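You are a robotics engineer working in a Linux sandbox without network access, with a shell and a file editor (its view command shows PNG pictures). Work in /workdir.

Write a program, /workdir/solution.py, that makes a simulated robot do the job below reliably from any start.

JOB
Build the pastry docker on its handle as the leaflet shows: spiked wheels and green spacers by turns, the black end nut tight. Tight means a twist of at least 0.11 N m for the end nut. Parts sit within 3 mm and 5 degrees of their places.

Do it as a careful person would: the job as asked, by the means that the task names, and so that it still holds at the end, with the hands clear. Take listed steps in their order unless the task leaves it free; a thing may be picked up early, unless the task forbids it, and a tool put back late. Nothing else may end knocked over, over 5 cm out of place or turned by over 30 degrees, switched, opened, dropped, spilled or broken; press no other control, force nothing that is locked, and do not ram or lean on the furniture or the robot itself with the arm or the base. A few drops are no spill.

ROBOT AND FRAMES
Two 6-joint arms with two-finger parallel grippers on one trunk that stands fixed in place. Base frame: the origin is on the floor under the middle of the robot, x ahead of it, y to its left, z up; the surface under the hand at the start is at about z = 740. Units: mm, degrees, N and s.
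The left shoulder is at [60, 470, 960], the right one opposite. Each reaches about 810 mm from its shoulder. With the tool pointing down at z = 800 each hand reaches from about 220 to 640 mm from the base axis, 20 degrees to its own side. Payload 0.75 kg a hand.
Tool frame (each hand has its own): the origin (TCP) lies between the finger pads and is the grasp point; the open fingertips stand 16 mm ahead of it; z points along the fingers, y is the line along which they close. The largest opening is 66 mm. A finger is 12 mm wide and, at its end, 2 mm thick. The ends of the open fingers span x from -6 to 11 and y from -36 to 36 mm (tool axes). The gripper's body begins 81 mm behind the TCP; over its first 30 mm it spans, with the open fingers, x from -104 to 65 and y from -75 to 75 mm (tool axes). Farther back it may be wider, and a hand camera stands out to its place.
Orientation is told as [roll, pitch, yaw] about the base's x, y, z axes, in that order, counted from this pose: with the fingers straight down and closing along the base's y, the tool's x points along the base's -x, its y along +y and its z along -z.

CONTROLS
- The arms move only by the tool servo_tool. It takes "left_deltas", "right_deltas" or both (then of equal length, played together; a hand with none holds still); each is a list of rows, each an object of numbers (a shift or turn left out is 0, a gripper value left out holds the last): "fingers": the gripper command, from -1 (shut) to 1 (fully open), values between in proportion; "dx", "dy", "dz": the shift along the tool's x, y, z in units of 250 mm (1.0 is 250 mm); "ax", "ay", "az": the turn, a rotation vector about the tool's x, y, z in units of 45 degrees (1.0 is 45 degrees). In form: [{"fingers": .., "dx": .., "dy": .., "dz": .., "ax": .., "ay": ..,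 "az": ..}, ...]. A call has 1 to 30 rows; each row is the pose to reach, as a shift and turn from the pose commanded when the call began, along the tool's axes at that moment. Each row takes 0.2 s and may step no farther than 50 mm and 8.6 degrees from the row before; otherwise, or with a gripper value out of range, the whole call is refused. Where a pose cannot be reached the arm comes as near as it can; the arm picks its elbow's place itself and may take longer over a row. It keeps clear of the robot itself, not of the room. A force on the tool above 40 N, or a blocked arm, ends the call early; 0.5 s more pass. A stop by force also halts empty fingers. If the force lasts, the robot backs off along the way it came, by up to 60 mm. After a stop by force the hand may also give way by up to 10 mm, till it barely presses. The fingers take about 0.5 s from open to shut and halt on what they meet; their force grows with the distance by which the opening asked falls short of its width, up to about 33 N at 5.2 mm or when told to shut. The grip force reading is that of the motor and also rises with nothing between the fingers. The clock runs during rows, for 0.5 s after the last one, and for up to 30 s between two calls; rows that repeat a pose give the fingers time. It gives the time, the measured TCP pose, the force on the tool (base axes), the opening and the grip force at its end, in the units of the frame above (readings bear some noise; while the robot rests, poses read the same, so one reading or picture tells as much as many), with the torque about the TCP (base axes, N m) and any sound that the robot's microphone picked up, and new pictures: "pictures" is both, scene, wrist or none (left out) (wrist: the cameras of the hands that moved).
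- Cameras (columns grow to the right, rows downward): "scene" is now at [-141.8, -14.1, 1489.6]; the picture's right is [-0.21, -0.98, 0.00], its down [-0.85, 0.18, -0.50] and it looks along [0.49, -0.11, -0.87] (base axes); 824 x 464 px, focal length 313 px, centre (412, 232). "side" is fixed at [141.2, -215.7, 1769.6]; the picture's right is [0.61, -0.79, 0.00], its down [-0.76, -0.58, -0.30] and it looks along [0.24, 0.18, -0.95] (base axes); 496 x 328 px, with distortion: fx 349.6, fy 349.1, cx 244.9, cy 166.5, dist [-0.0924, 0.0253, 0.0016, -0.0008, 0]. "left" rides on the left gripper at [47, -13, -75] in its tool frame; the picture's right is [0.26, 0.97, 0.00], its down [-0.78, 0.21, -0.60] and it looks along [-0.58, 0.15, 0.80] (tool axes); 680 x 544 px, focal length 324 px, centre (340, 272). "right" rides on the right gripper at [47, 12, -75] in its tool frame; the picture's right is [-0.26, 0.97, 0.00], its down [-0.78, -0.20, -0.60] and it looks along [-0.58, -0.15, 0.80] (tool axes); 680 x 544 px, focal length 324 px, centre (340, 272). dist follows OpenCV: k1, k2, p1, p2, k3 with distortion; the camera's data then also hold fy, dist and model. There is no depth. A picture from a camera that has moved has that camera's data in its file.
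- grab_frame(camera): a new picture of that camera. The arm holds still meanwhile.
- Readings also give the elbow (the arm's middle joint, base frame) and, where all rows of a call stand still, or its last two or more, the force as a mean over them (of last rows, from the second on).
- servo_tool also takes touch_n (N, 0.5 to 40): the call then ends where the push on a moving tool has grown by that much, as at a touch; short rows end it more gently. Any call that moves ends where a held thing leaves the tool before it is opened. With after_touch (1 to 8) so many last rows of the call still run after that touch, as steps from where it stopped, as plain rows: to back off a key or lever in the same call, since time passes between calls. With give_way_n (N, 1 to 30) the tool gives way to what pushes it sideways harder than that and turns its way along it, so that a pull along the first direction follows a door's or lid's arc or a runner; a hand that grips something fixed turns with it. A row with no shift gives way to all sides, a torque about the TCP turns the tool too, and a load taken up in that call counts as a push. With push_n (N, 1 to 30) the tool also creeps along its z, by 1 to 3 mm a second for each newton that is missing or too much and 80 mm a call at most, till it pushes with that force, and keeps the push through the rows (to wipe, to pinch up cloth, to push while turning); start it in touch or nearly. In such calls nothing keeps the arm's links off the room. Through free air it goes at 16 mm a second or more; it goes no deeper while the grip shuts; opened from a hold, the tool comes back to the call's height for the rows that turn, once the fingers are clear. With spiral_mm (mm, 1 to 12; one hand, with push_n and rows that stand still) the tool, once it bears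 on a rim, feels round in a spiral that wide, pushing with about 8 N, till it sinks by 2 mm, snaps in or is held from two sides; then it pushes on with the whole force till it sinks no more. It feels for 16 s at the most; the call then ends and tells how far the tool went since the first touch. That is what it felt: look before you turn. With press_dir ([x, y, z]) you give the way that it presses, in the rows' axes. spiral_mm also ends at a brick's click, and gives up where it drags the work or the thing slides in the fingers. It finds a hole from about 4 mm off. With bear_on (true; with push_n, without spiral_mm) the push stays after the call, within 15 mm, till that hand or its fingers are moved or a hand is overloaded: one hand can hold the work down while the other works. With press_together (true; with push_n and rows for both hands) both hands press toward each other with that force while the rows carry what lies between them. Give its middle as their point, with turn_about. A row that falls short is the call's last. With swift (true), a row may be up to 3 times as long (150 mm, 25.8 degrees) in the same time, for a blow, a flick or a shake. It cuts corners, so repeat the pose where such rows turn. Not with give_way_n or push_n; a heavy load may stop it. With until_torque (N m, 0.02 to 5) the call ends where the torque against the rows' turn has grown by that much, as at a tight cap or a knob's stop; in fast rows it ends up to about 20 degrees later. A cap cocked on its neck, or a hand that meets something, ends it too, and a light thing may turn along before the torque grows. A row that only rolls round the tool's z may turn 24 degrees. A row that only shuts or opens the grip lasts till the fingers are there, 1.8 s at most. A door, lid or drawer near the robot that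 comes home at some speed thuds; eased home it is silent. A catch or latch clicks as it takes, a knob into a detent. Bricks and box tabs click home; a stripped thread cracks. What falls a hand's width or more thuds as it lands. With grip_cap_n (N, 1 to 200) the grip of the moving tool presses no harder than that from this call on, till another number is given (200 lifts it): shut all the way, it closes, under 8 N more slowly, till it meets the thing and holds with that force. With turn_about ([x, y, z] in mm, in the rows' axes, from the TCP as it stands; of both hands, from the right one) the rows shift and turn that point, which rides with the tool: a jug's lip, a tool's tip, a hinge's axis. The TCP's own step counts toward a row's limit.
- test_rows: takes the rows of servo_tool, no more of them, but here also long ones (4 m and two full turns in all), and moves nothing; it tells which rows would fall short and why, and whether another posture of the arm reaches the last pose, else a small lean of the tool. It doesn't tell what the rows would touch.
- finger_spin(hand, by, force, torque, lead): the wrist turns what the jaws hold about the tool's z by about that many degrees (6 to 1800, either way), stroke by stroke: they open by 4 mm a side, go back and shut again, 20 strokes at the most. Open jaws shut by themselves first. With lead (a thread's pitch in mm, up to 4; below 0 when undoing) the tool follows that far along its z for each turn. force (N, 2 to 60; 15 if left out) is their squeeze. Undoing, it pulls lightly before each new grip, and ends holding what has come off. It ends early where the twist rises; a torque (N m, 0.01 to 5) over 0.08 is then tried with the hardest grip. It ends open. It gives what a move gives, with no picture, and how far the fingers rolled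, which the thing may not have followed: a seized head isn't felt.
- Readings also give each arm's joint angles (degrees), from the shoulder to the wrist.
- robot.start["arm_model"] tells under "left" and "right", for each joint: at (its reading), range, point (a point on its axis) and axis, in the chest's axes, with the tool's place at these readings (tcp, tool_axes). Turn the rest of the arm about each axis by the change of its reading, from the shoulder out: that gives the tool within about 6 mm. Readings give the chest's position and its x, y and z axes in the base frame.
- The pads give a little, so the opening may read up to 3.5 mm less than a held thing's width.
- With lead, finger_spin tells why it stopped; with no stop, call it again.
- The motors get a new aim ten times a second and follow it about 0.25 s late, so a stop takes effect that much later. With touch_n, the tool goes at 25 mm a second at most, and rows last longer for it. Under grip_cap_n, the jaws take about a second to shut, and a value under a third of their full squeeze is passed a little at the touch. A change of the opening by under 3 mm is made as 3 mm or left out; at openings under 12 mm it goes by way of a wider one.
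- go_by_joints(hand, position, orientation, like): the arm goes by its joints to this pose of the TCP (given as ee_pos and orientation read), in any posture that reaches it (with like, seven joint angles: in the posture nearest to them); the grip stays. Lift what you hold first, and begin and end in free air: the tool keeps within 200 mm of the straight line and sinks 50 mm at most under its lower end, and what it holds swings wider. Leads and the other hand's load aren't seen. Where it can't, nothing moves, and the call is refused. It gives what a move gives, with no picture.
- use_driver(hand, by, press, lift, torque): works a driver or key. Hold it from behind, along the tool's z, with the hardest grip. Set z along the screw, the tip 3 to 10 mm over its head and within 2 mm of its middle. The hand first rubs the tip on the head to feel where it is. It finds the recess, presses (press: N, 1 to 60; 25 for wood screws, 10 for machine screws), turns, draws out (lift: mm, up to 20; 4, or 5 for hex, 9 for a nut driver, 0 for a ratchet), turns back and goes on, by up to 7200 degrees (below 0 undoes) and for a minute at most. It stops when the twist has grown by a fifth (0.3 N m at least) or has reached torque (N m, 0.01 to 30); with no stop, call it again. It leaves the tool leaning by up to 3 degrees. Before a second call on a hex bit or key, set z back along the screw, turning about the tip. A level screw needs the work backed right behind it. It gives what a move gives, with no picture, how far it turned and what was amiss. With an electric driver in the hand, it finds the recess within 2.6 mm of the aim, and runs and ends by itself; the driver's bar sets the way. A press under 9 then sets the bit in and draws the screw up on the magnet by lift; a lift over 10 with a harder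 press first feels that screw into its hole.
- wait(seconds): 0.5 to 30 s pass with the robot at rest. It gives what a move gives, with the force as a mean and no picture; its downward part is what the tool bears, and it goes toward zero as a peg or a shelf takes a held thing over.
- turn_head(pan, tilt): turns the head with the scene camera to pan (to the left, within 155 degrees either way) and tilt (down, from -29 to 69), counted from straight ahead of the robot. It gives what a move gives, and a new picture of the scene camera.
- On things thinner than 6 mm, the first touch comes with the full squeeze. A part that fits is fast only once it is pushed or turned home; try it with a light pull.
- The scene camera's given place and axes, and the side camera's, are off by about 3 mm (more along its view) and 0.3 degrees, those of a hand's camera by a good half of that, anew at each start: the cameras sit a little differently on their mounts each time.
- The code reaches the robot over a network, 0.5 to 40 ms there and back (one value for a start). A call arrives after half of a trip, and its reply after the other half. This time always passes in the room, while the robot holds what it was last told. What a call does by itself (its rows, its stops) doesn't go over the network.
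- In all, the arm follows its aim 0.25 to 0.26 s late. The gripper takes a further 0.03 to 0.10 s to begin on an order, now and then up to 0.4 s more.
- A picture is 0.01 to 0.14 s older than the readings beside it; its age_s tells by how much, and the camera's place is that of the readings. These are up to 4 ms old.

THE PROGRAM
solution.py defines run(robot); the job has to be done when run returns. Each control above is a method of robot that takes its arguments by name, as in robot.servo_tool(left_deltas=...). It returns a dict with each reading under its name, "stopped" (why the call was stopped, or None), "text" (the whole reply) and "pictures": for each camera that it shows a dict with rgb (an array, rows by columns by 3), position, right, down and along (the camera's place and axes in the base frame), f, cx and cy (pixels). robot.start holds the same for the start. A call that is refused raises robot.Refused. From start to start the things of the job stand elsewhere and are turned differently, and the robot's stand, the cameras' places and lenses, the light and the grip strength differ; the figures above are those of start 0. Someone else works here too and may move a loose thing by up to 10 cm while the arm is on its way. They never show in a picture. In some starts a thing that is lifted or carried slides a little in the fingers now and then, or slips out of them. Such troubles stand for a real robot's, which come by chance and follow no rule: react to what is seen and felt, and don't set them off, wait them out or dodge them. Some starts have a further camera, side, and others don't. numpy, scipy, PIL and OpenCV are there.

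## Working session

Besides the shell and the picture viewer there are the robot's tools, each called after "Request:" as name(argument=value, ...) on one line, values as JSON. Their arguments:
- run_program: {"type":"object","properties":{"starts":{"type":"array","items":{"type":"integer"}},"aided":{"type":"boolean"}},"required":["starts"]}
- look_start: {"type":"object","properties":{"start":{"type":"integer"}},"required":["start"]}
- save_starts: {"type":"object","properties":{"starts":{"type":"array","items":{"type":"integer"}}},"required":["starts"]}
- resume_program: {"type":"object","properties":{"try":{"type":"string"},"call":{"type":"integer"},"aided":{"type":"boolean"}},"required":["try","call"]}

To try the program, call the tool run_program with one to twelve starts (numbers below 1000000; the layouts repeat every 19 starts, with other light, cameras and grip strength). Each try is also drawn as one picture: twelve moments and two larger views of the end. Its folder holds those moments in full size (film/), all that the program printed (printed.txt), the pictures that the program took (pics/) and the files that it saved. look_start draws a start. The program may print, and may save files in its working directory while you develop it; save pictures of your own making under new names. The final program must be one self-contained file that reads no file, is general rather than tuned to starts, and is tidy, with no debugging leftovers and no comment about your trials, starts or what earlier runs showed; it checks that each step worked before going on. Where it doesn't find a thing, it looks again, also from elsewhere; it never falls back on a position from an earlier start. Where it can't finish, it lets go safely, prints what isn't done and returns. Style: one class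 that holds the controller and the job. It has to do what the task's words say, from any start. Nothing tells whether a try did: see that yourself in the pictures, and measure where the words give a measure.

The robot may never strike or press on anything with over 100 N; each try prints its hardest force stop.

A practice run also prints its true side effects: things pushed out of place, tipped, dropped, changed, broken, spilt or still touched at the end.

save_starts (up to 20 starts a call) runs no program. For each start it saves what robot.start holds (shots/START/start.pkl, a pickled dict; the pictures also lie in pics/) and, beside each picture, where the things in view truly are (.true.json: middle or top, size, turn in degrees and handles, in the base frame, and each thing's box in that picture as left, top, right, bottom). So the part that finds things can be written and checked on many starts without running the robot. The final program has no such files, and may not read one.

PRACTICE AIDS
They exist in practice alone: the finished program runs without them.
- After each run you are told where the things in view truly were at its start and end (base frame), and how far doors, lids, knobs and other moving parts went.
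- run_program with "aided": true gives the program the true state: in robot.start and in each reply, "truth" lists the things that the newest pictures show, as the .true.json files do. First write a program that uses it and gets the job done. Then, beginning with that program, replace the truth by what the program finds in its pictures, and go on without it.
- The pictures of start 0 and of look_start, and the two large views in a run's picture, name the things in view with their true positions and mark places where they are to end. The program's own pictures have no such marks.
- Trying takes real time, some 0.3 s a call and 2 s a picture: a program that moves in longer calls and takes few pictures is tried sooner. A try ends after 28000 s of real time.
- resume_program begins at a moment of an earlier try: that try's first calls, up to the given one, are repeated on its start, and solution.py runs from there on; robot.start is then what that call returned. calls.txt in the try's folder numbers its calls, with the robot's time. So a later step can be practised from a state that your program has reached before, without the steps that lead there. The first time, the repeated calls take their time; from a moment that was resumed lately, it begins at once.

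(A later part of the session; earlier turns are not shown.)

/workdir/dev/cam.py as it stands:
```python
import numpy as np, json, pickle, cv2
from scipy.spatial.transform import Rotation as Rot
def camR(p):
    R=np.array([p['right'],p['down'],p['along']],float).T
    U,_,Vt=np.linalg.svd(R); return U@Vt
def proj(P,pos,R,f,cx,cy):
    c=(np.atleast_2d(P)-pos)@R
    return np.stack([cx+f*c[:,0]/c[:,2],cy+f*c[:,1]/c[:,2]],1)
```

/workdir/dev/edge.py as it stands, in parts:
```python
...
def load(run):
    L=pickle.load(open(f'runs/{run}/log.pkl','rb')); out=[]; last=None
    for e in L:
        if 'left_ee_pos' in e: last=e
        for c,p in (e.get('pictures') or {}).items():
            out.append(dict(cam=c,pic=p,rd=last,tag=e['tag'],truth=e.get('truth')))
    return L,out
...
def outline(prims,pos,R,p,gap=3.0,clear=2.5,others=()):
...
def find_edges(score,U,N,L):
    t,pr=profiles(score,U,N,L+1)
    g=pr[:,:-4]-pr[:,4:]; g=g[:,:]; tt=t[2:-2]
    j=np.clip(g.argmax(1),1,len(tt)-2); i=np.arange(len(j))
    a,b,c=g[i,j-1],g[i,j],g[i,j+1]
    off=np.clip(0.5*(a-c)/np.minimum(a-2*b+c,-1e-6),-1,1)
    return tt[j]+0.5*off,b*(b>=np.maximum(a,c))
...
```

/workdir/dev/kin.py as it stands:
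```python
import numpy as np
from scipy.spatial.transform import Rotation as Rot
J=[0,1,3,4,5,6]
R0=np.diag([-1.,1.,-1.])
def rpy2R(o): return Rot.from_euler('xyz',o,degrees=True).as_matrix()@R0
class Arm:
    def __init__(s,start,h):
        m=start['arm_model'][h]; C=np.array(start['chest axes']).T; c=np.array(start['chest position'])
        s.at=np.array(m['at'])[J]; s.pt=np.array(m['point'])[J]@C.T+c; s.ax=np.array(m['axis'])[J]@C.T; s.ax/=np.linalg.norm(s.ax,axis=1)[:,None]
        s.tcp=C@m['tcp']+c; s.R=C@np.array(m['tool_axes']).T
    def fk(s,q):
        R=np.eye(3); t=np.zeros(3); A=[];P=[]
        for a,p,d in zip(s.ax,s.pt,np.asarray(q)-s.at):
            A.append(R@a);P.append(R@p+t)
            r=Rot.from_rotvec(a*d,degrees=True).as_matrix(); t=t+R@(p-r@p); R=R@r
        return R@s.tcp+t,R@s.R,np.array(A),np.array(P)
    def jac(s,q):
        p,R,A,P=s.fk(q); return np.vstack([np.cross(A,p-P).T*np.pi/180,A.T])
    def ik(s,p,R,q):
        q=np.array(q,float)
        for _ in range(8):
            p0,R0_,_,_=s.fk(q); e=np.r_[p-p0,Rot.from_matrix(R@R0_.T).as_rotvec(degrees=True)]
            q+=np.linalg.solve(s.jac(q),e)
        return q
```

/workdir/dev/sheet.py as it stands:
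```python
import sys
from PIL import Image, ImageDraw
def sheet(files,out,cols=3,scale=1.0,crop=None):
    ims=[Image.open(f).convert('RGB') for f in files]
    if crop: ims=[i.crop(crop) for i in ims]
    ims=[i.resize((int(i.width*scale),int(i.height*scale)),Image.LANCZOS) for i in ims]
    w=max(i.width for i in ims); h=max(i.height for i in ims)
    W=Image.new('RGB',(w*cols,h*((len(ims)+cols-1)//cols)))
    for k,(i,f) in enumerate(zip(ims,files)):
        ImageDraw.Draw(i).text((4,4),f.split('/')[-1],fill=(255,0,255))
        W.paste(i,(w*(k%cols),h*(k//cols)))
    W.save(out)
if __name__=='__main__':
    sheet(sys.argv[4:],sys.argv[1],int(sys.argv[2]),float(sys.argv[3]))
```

```bash
cd /workdir; sed -n 3,26p runs/005_start0/printed.txt | cut -c1-520; F=($(ls runs/005_start0/pics/*_left.png)); python3 dev/sheet.py pics/a.png 3 1.0 ${F[@]:5:6}; ls runs/005_start0/pics/*.png
```

```text
right [260, -250, 757] [0, 0, 0] {'stopped': None, 'text': 'every row is in reach', 'every row is in reach': ''}
right [260, -250, 757] [0, 0, 90] {'stopped': None, 'text': 'every row is in reach', 'every row is in reach': ''}
right [260, -250, 757] [0, 25, 0] {'stopped': None, 'text': 'every row is in reach', 'every row is in reach': ''}
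right [230, -250, 757] [0, 0, 0] {'stopped': None, 'text': "right hand would fall short: row 2 (row 2: the arm would meet the robot's body; short by 11.0 mm and 0.0 degrees; no clear posture reaches the last pose from here; it does with the tool turned by [-11.0, 11.0, 0.0] degrees about the base axes)", 'right hand would fall short': "row 2 (row 2: the arm would meet the robot's body; short by 11.0 mm and 0.0 degrees; no clear posture reaches the last pose from here; it does with the tool turned by [-11.0, 11.0, 0
right [230, -250, 757] [0, 0, 90] {'stopped': None, 'text': "right hand would fall short: row 2 (row 2: the arm would meet the robot's body; short by 53.0 mm and 0.0 degrees; no clear posture reaches the last pose from here; it does with the tool turned by [-11.0, 11.0, 0.0] degrees about the base axes)", 'right hand would fall short': "row 2 (row 2: the arm would meet the robot's body; short by 53.0 mm and 0.0 degrees; no clear posture reaches the last pose from here; it does with the tool turned by [-11.0, 11.0, 
right [230, -250, 757] [0, 25, 0] {'stopped': None, 'text': 'every row is in reach', 'every row is in reach': ''}
right [200, -250, 757] [0, 0, 0] {'stopped': None, 'text': "right hand would fall short: row 2 (row 2: the arm would meet the robot's body; short by 39.0 mm and 0.0 degrees; no clear posture reaches the last pose from here; it does with the tool turned by [0.0, 15.0, 0.0] degrees about the base axes)", 'right hand would fall short': "row 2 (row 2: the arm would meet the robot's body; short by 39.0 mm and 0.0 degrees; no clear posture reaches the last pose from here; it does with the tool turned by [0.0, 15.0, 0.0] 
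right [200, -250, 757] [0, 0, 90] {'stopped': None, 'text': "right hand would fall short: row 2 (row 2: the arm would meet the robot's body; short by 97.0 mm and 0.0 degrees; no clear posture reaches the last pose from here)", 'right hand would fall short': "row 2 (row 2: the arm would meet the robot's body; short by 97.0 mm and 0.0 degrees; no clear posture reaches the last pose from here)"}
right [200, -250, 757] [0, 25, 0] {'stopped': None, 'text': 'every row is in reach', 'every row is in reach': ''}
right [170, -250, 757] [0, 0, 0] {'stopped': None, 'text': "right hand would fall short: row 2 (row 2: the arm would meet the robot's body; short by 98.0 mm and 0.0 degrees; no clear posture reaches the last pose from here)", 'right hand would fall short': "row 2 (row 2: the arm would meet the robot's body; short by 98.0 mm and 0.0 degrees; no clear posture reaches the last pose from here)"}
right [170, -250, 757] [0, 0, 90] {'stopped': None, 'text': "right hand would fall short: row 2 (row 2: the arm would meet the robot's body; short by 97.0 mm and 0.0 degrees; no clear posture reaches the last pose from here)", 'right hand would fall short': "row 2 (row 2: the arm would meet the robot's body; short by 97.0 mm and 0.0 degrees; no clear posture reaches the last pose from here)"}
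right [170, -250, 757] [0, 25, 0] {'stopped': None, 'text': "right hand would fall short: row 2 (row 2: the arm would meet the robot's body; short by 98.0 mm and 0.0 degrees; no clear posture reaches the last pose from here)", 'right hand would fall short': "row 2 (row 2: the arm would meet the robot's body; short by 98.0 mm and 0.0 degrees; no clear posture reaches the last pose from here)"}
right [204, -384, 757] [0, 0, 0] {'stopped': None, 'text': "right hand would fall short: row 2 (row 2: the arm would meet the robot's body; short by 35.0 mm and 0.0 degrees; no clear posture reaches the last pose from here; it does with the tool turned by [0.0, 15.0, 0.0] degrees about the base axes)", 'right hand would fall short': "row 2 (row 2: the arm would meet the robot's body; short by 35.0 mm and 0.0 degrees; no clear posture reaches the last pose from here; it does with the tool turned by [0.0, 15.0, 0.0] 
right [204, -384, 757] [0, 0, 90] {'stopped': None, 'text': "right hand would fall short: row 2 (row 2: the arm would meet the robot's body; short by 98.0 mm and 0.0 degrees; no clear posture reaches the last pose from here)", 'right hand would fall short': "row 2 (row 2: the arm would meet the robot's body; short by 98.0 mm and 0.0 degrees; no clear posture reaches the last pose from here)"}
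right [204, -384, 757] [0, 25, 0] {'stopped': None, 'text': 'every row is in reach', 'every row is in reach': ''}
right [207, -103, 757] [0, 0, 0] {'stopped': None, 'text': "right hand would fall short: row 2 (row 2: the arm would meet the robot's body; short by 10.0 mm and 0.0 degrees; no clear posture reaches the last pose from here; it does with the tool turned by [0.0, 15.0, 0.0] degrees about the base axes)", 'right hand would fall short': "row 2 (row 2: the arm would meet the robot's body; short by 10.0 mm and 0.0 degrees; no clear posture reaches the last pose from here; it does with the tool turned by [0.0, 15.0, 0.0] 
right [207, -103, 757] [0, 0, 90] {'stopped': None, 'text': "right hand would fall short: row 2 (row 2: the arm would meet the robot's body; short by 95.0 mm and 0.0 degrees; no clear posture reaches the last pose from here)", 'right hand would fall short': "row 2 (row 2: the arm would meet the robot's body; short by 95.0 mm and 0.0 degrees; no clear posture reaches the last pose from here)"}
right [207, -103, 757] [0, 25, 0] {'stopped': None, 'text': 'every row is in reach', 'every row is in reach': ''}
right [460, -40, 757] [0, 0, 0] {'stopped': None, 'text': 'right hand would fall short: row 1 (row 1: the arm is stretched; short by 8.0 mm and 0.0 degrees; another posture of the arm reaches the last pose)', 'right hand would fall short': 'row 1 (row 1: the arm is stretched; short by 8.0 mm and 0.0 degrees; another posture of the arm reaches the last pose)'}
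right [460, -40, 757] [0, 0, 90] {'stopped': None, 'text': 'right hand would fall short: row 1 (row 1: the arm is stretched; short by 8.0 mm and 3.0 degrees; another posture of the arm reaches the last pose)', 'right hand would fall short': 'row 1 (row 1: the arm is stretched; short by 8.0 mm and 3.0 degrees; another posture of the arm reaches the last pose)'}
right [460, -40, 757] [0, 25, 0] {'stopped': None, 'text': 'right hand would fall short: row 1, 2 (row 1: the arm is stretched; short by 50.0 mm and 6.0 degrees; no clear posture reaches the last pose from here; it does with the tool turned by [19.0, -21.0, -9.0] degrees about the base axes)', 'right hand would fall short': 'row 1, 2 (row 1: the arm is stretched; short by 50.0 mm and 6.0 degrees; no clear posture reaches the last pose from here; it does with the tool turned by [19.0, -21.0, -9.0] degrees about the 
right [500, 0, 757] [0, 0, 0] {'stopped': None, 'text': 'right hand would fall short: row 1, 2 (row 1: the arm is stretched; short by 64.0 mm and 0.0 degrees; no clear posture reaches the last pose from here; it does with the tool turned by [21.0, -21.0, 0.0] degrees about the base axes)', 'right hand would fall short': 'row 1, 2 (row 1: the arm is stretched; short by 64.0 mm and 0.0 degrees; no clear posture reaches the last pose from here; it does with the tool turned by [21.0, -21.0, 0.0] degrees about the base 
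right [500, 0, 757] [0, 0, 90] {'stopped': None, 'text': 'right hand would fall short: row 1, 2 (row 1: the arm is stretched; short by 63.0 mm and 21.0 degrees; no clear posture reaches the last pose from here; it does with the tool turned by [21.0, -21.0, 0.0] degrees about the base axes)', 'right hand would fall short': 'row 1, 2 (row 1: the arm is stretched; short by 63.0 mm and 21.0 degrees; no clear posture reaches the last pose from here; it does with the tool turned by [21.0, -21.0, 0.0] degrees about the ba
right [500, 0, 757] [0, 25, 0] {'stopped': None, 'text': 'right hand would fall short: row 1, 2 (row 1: the arm is stretched; short by 100.0 mm and 10.0 degrees; no clear posture reaches the last pose from here)', 'right hand would fall short': 'row 1, 2 (row 1: the arm is stretched; short by 100.0 mm and 10.0 degrees; no clear posture reaches the last pose from here)'}
runs/005_start0/pics/000_left.png
runs/005_start0/pics/000_right.png
runs/005_start0/pics/000_scene.png
runs/005_start0/pics/000_side.png
runs/005_start0/pics/030_right.png
runs/005_start0/pics/031_left.png
runs/005_start0/pics/034_right.png
runs/005_start0/pics/035_left.png
runs/005_start0/pics/039_right.png
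runs/005_start0/pics/040_left.png
runs/005_start0/pics/043_right.png
runs/005_start0/pics/044_left.png
runs/005_start0/pics/052_left.png
runs/005_start0/pics/054_left.png
runs/005_start0/pics/057_left.png
runs/005_start0/pics/059_left.png
runs/005_start0/pics/062_left.png
runs/005_start0/pics/064_left.png
runs/005_start0/pics/068_right.png
runs/005_start0/pics/069_scene.png
```

View /workdir/pics/a.png

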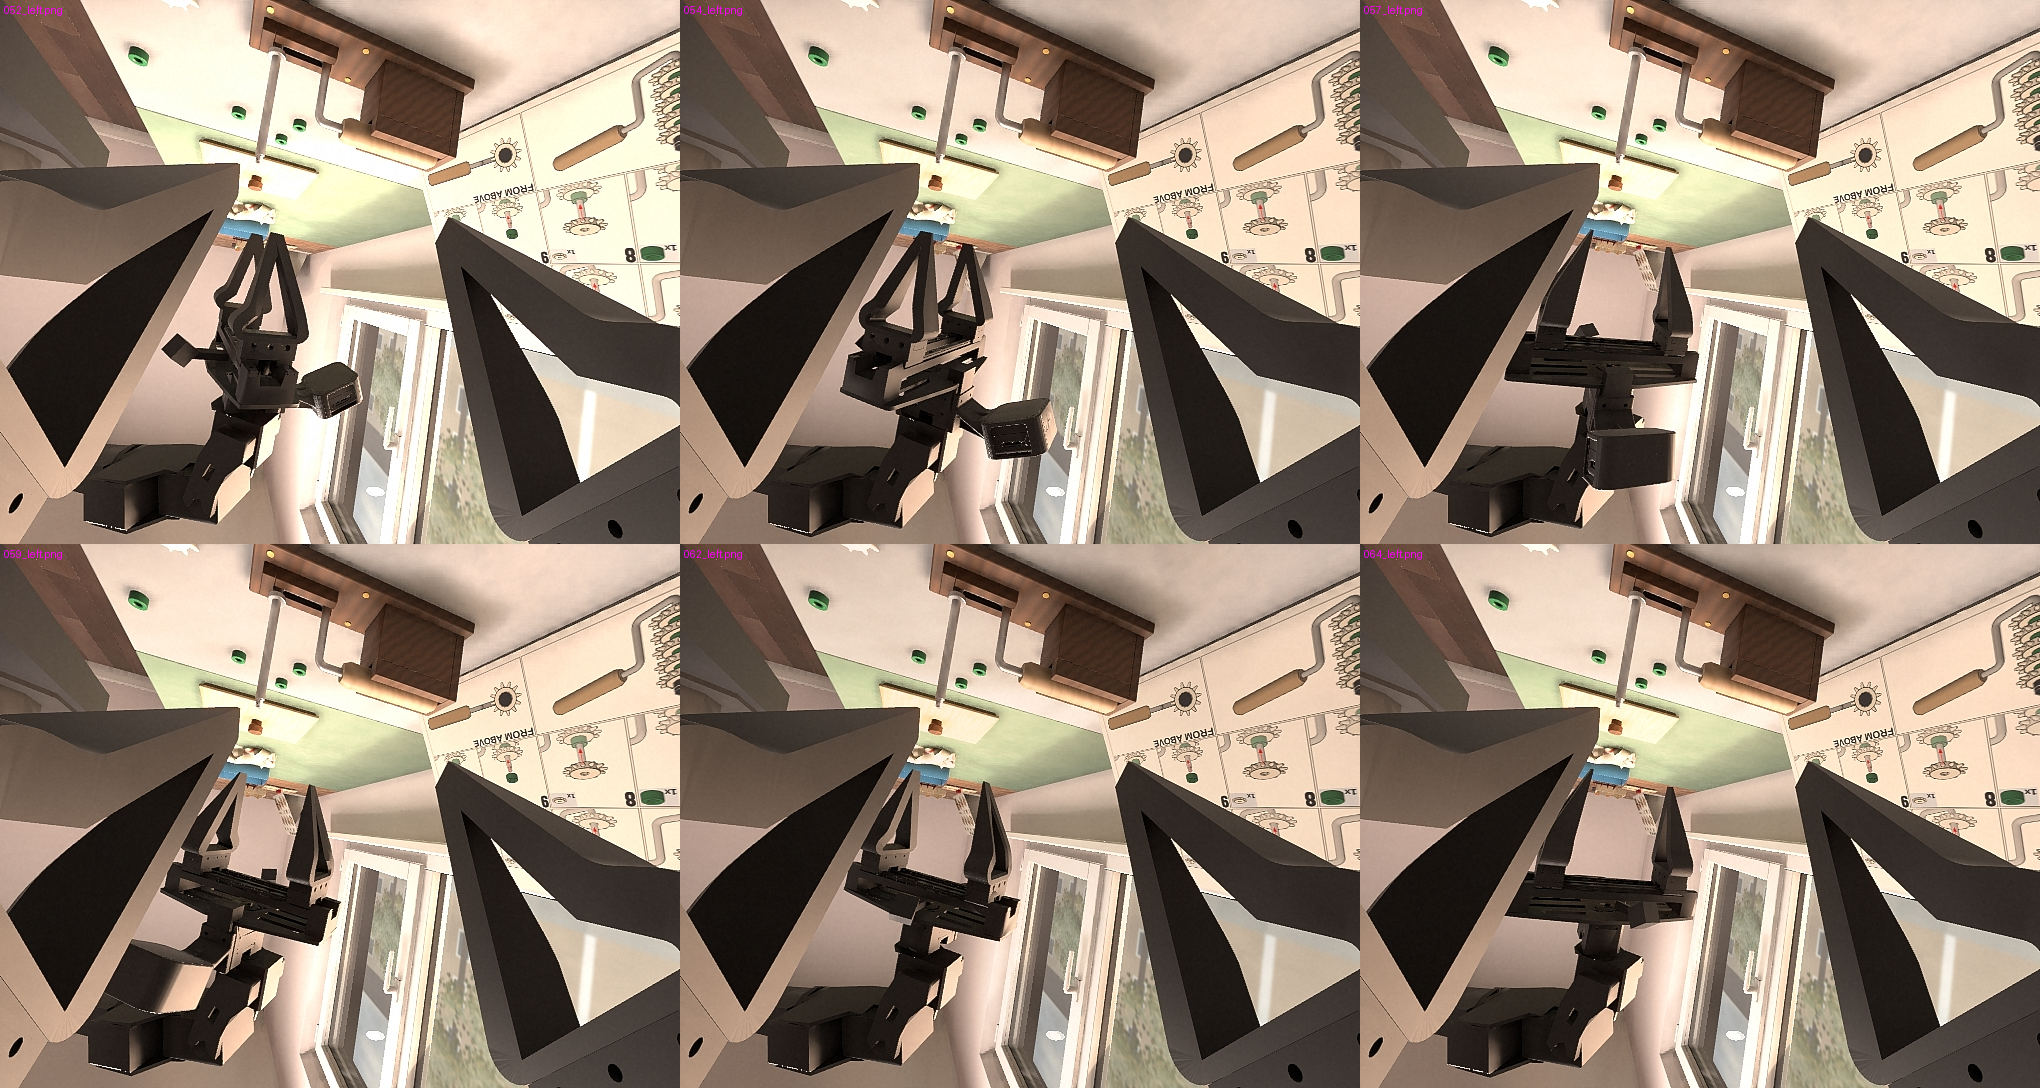

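```bash
cd /workdir; python3 dev/sheet.py pics/a.png 4 0.75 runs/005_start0/pics/{030,034,039,043}_right.png runs/005_start0/pics/{031,035,040,044}_left.png; python3 dev/sheet.py pics/b.png 2 1.2 runs/005_start0/pics/{068_right,069_scene}.png
```

```text
(no output)
```

View /workdir/pics/a.png

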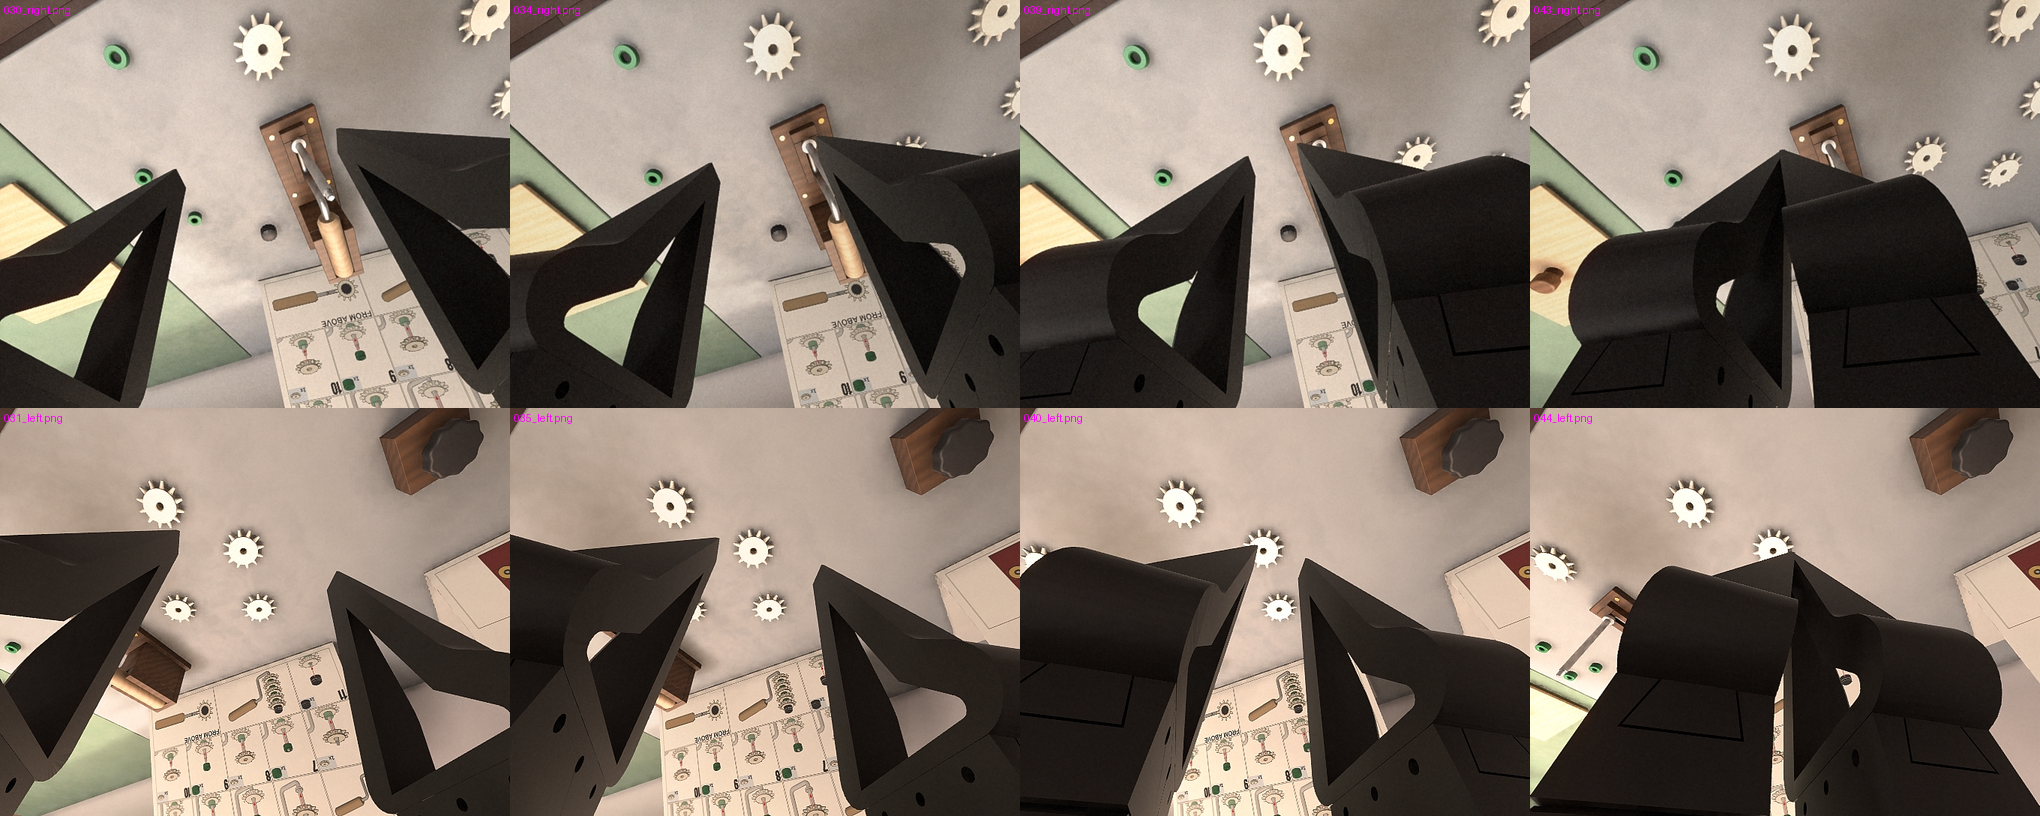

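View /workdir/pics/b.png

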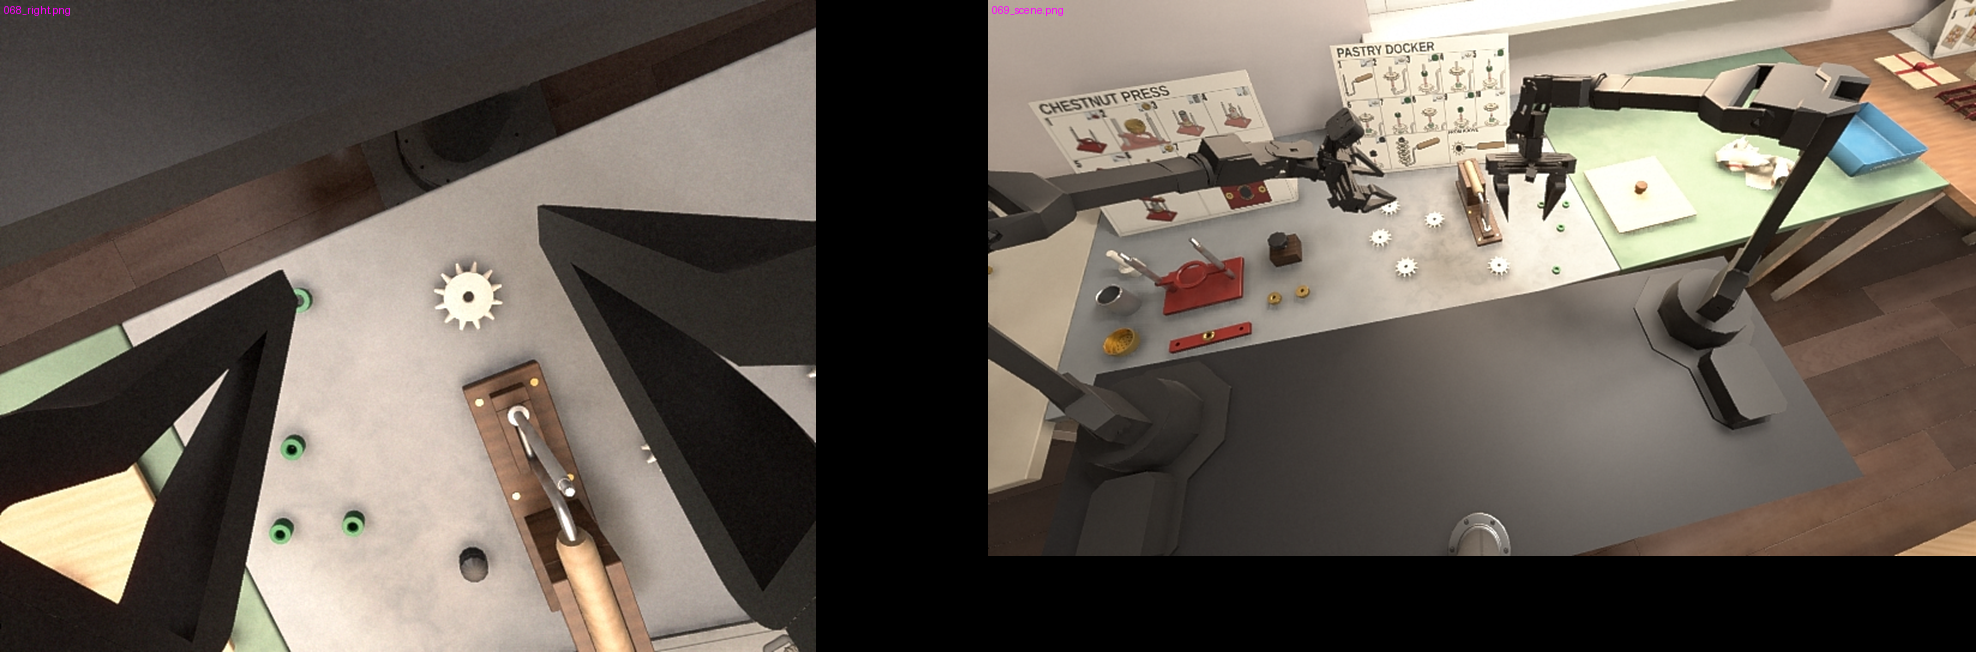

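```bash
cd /workdir; cat > dev/t10.py <<'E'
import sys; sys.path.insert(0,'dev')
from edge import *
from kin import *
np.set_printoptions(suppress=True,linewidth=200,precision=2)
L,V=load('005_start0')
V=[v for v in V if v['cam']!='scene' and v['cam']!='side'][2:10]
for s in range(19):
    d=pickle.load(open(f'shots/{s}/start.pkl','rb'))
    for h in('left','right'): V.append(dict(cam=h,pic=d['pictures'][h],rd=d,s=s))
for v in V:
    h=v['cam']; R=rpy2R(v['rd'][h+'_orientation']); v['pos']=R.T@(v['pic']['position']-v['rd'][h+'_ee_pos']); v['R']=R.T@camR(v['pic']); v['g']=v['rd'][h+'_opening']; v.setdefault('s',0)
for h in('left','right'):
    P=np.array([v['pos'] for v in V[8:] if v['cam']==h]); print(h,P.mean(0),P.std(0)); 
    Rs=Rot.from_matrix([v['R'] for v in V[8:] if v['cam']==h]); print(Rs.mean().as_matrix().round(4),(Rs*Rs.mean().inv()).as_rotvec(degrees=True).std(0))
G=dict(xa=5.,xb=-5.,e=0.3,t=2.,xn=24.,zn=-38.,tn=16.,xf=-20.,zf=-58.,en=.3,ef=.3)
def model(G,g):
    out=[]
    for sg in(-1,1):
        P=np.array([[G['xa'],G['e'],16],[G['xb'],G['e'],16],[G['xa'],G['e']+G['t'],16],[G['xb'],G['e']+G['t'],16],[G['xn'],G['en'],G['zn']],[G['xn'],G['tn'],G['zn']],[G['xf'],G['ef'],G['zf']],[G['xf'],18,G['zf']],[G['xn'],0,-70],[G['xn'],20,-70]])
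        out.append((P+[0,g/2,0])*[1,sg,1])
    return out
keys=list(G); G0=dict(G); cams=sorted(set((v['s'],v['cam']) for v in V)); x=np.r_[[G[k] for k in keys],np.zeros(3*len(cams))]
def unpack(x): return dict(zip(keys,x[:len(keys)])),dict(zip(cams,x[len(keys):].reshape(-1,3)))
for Ls in (25,15,10,6,4,2,2):
    G,C=unpack(x); obs=[]
    for v in V:
        p=v['pic']; lum=np.log(p['rgb'].astype(np.float32).mean(2)+10); M=model(G,v['g'])
        P,U,N,K,I=outline(M,v['pos']+C[v['s'],v['cam']],v['R'],p,gap=2)
        ok=(P[:,2]>-15)|((P[:,0]<0)&(P[:,2]>-45)); I=I.copy(); I[:,:2]+=10*K[:,None]
        if v['g']<30: ok&=(P[:,2]>0)
        d,st=find_edges(-lum,U,N,Ls); ok&=st>.3
        obs.append((I[ok],(U+d[:,None]*N)[ok],N[ok]))
    def res(x):
        G,C=unpack(x); r=[]
        for (I,U,N),v in zip(obs,V):
            p=v['pic']; F=np.vstack(model(G,v['g'])); P=F[I[:,0].astype(int)]*(1-I[:,2:])+F[I[:,1].astype(int)]*I[:,2:]
            r.append(((proj(P,v['pos']+C[v['s'],v['cam']],v['R'],p['f'],p['cx'],p['cy'])-U)*N).sum(1)*(3 if v['g']<60 else 1))
        return np.concatenate(r+[(x[:len(keys)]-[G0[k] for k in keys])*[10 if k[0]=='z' else .2 for k in keys],x[len(keys):]/1.5])
    for it in range(2):
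        r=res(x); Jm=np.stack([(res(x+1e-4*e)-r)/1e-4 for e in np.eye(len(x))],1)
        w=1/(1+(r/(.3*Ls))**2); w[-len(x):]=1
        x=x-np.linalg.solve(Jm.T@(Jm*w[:,None]),Jm.T@(w*r))
    print(Ls,np.median(abs(r)),{k:round(float(v),2) for k,v in unpack(x)[0].items()})
G,C=unpack(x)
for h in('left','right'):
    D=np.array([C[v['s'],h] for v in V[8:] if v['cam']==h]); P=np.array([v['pos'] for v in V[8:] if v['cam']==h]); print(h,D.mean(0),D.std(0),(P+D).mean(0),(P+D).std(0),D[0])
ims=[]
for v in V[:8]:
    im=v['pic']['rgb'].copy(); p=v['pic']; im=(255*(im/255.)**.6).astype(np.uint8)
    P,U,N,K,I=outline(model(G,v['g']),v['pos']+C[v['s'],v['cam']],v['R'],p,gap=2)
    for u in U: im[int(u[1]),int(u[0])]=(255,0,0)
    ims.append(im)
cv2.imwrite('pics/a.png',np.vstack([np.hstack([ims[k] for k in r]) for r in ((0,2,4),(1,3,5))])[...,::-1])
E
python3 dev/t10.py
```

```text
left [ 47.63 -11.98 -75.3 ] [0.17 0.16 0.17]
[[ 0.26 -0.78 -0.58]
 [ 0.97  0.2   0.15]
 [-0.   -0.6   0.8 ]] [0.06 0.07 0.05]
right [ 48.17  13.28 -75.5 ] [0.11 0.18 0.2 ]
[[-0.26 -0.78 -0.58]
 [ 0.97 -0.21 -0.15]
 [-0.   -0.6   0.8 ]] [0.06 0.06 0.06]
25 1.4832638158395013 {'xa': 9.39, 'xb': -0.23, 'e': -0.47, 't': 4.16, 'xn': 22.07, 'zn': -38.02, 'tn': 23.66, 'xf': -22.42, 'zf': -57.74, 'en': 4.86, 'ef': 4.03}
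15 0.3772005291958253 {'xa': 9.11, 'xb': -0.47, 'e': -0.34, 't': 2.36, 'xn': 19.91, 'zn': -38.0, 'tn': 26.52, 'xf': -26.64, 'zf': -57.94, 'en': 0.3, 'ef': 6.73}
10 0.26330701753567487 {'xa': 9.34, 'xb': -0.52, 'e': -0.21, 't': 1.62, 'xn': 19.51, 'zn': -37.99, 'tn': 27.6, 'xf': -27.19, 'zf': -57.99, 'en': -4.43, 'ef': 7.16}
6 0.2287083458554575 {'xa': 9.41, 'xb': -0.43, 'e': -0.25, 't': 1.62, 'xn': 19.46, 'zn': -38.0, 'tn': 27.85, 'xf': -27.11, 'zf': -58.0, 'en': -3.68, 'ef': 7.12}
4 0.22414709412439415 {'xa': 9.34, 'xb': -0.49, 'e': -0.2, 't': 1.68, 'xn': 19.45, 'zn': -38.0, 'tn': 27.73, 'xf': -27.26, 'zf': -58.0, 'en': -3.76, 'ef': 7.22}
2 0.20652899901660332 {'xa': 9.37, 'xb': -0.41, 'e': -0.25, 't': 1.81, 'xn': 19.48, 'zn': -38.0, 'tn': 27.78, 'xf': -27.08, 'zf': -58.0, 'en': -3.74, 'ef': 7.12}
2 0.20066830229487567 {'xa': 9.39, 'xb': -0.37, 'e': -0.27, 't': 1.84, 'xn': 19.52, 'zn': -38.0, 'tn': 27.72, 'xf': -27.0, 'zf': -58.0, 'en': -3.73, 'ef': 7.07}
left [ 0.33 -0.26  0.43] [1.31 1.06 1.56] [ 47.96 -12.25 -74.87] [1.27 0.97 1.55] [-1.3  -0.83 -1.39]
right [-0.32 -0.62  0.84] [1.16 0.99 1.5 ] [ 47.85  12.66 -74.66] [1.1  0.94 1.44] [-0.48 -1.86  2.6 ]
```

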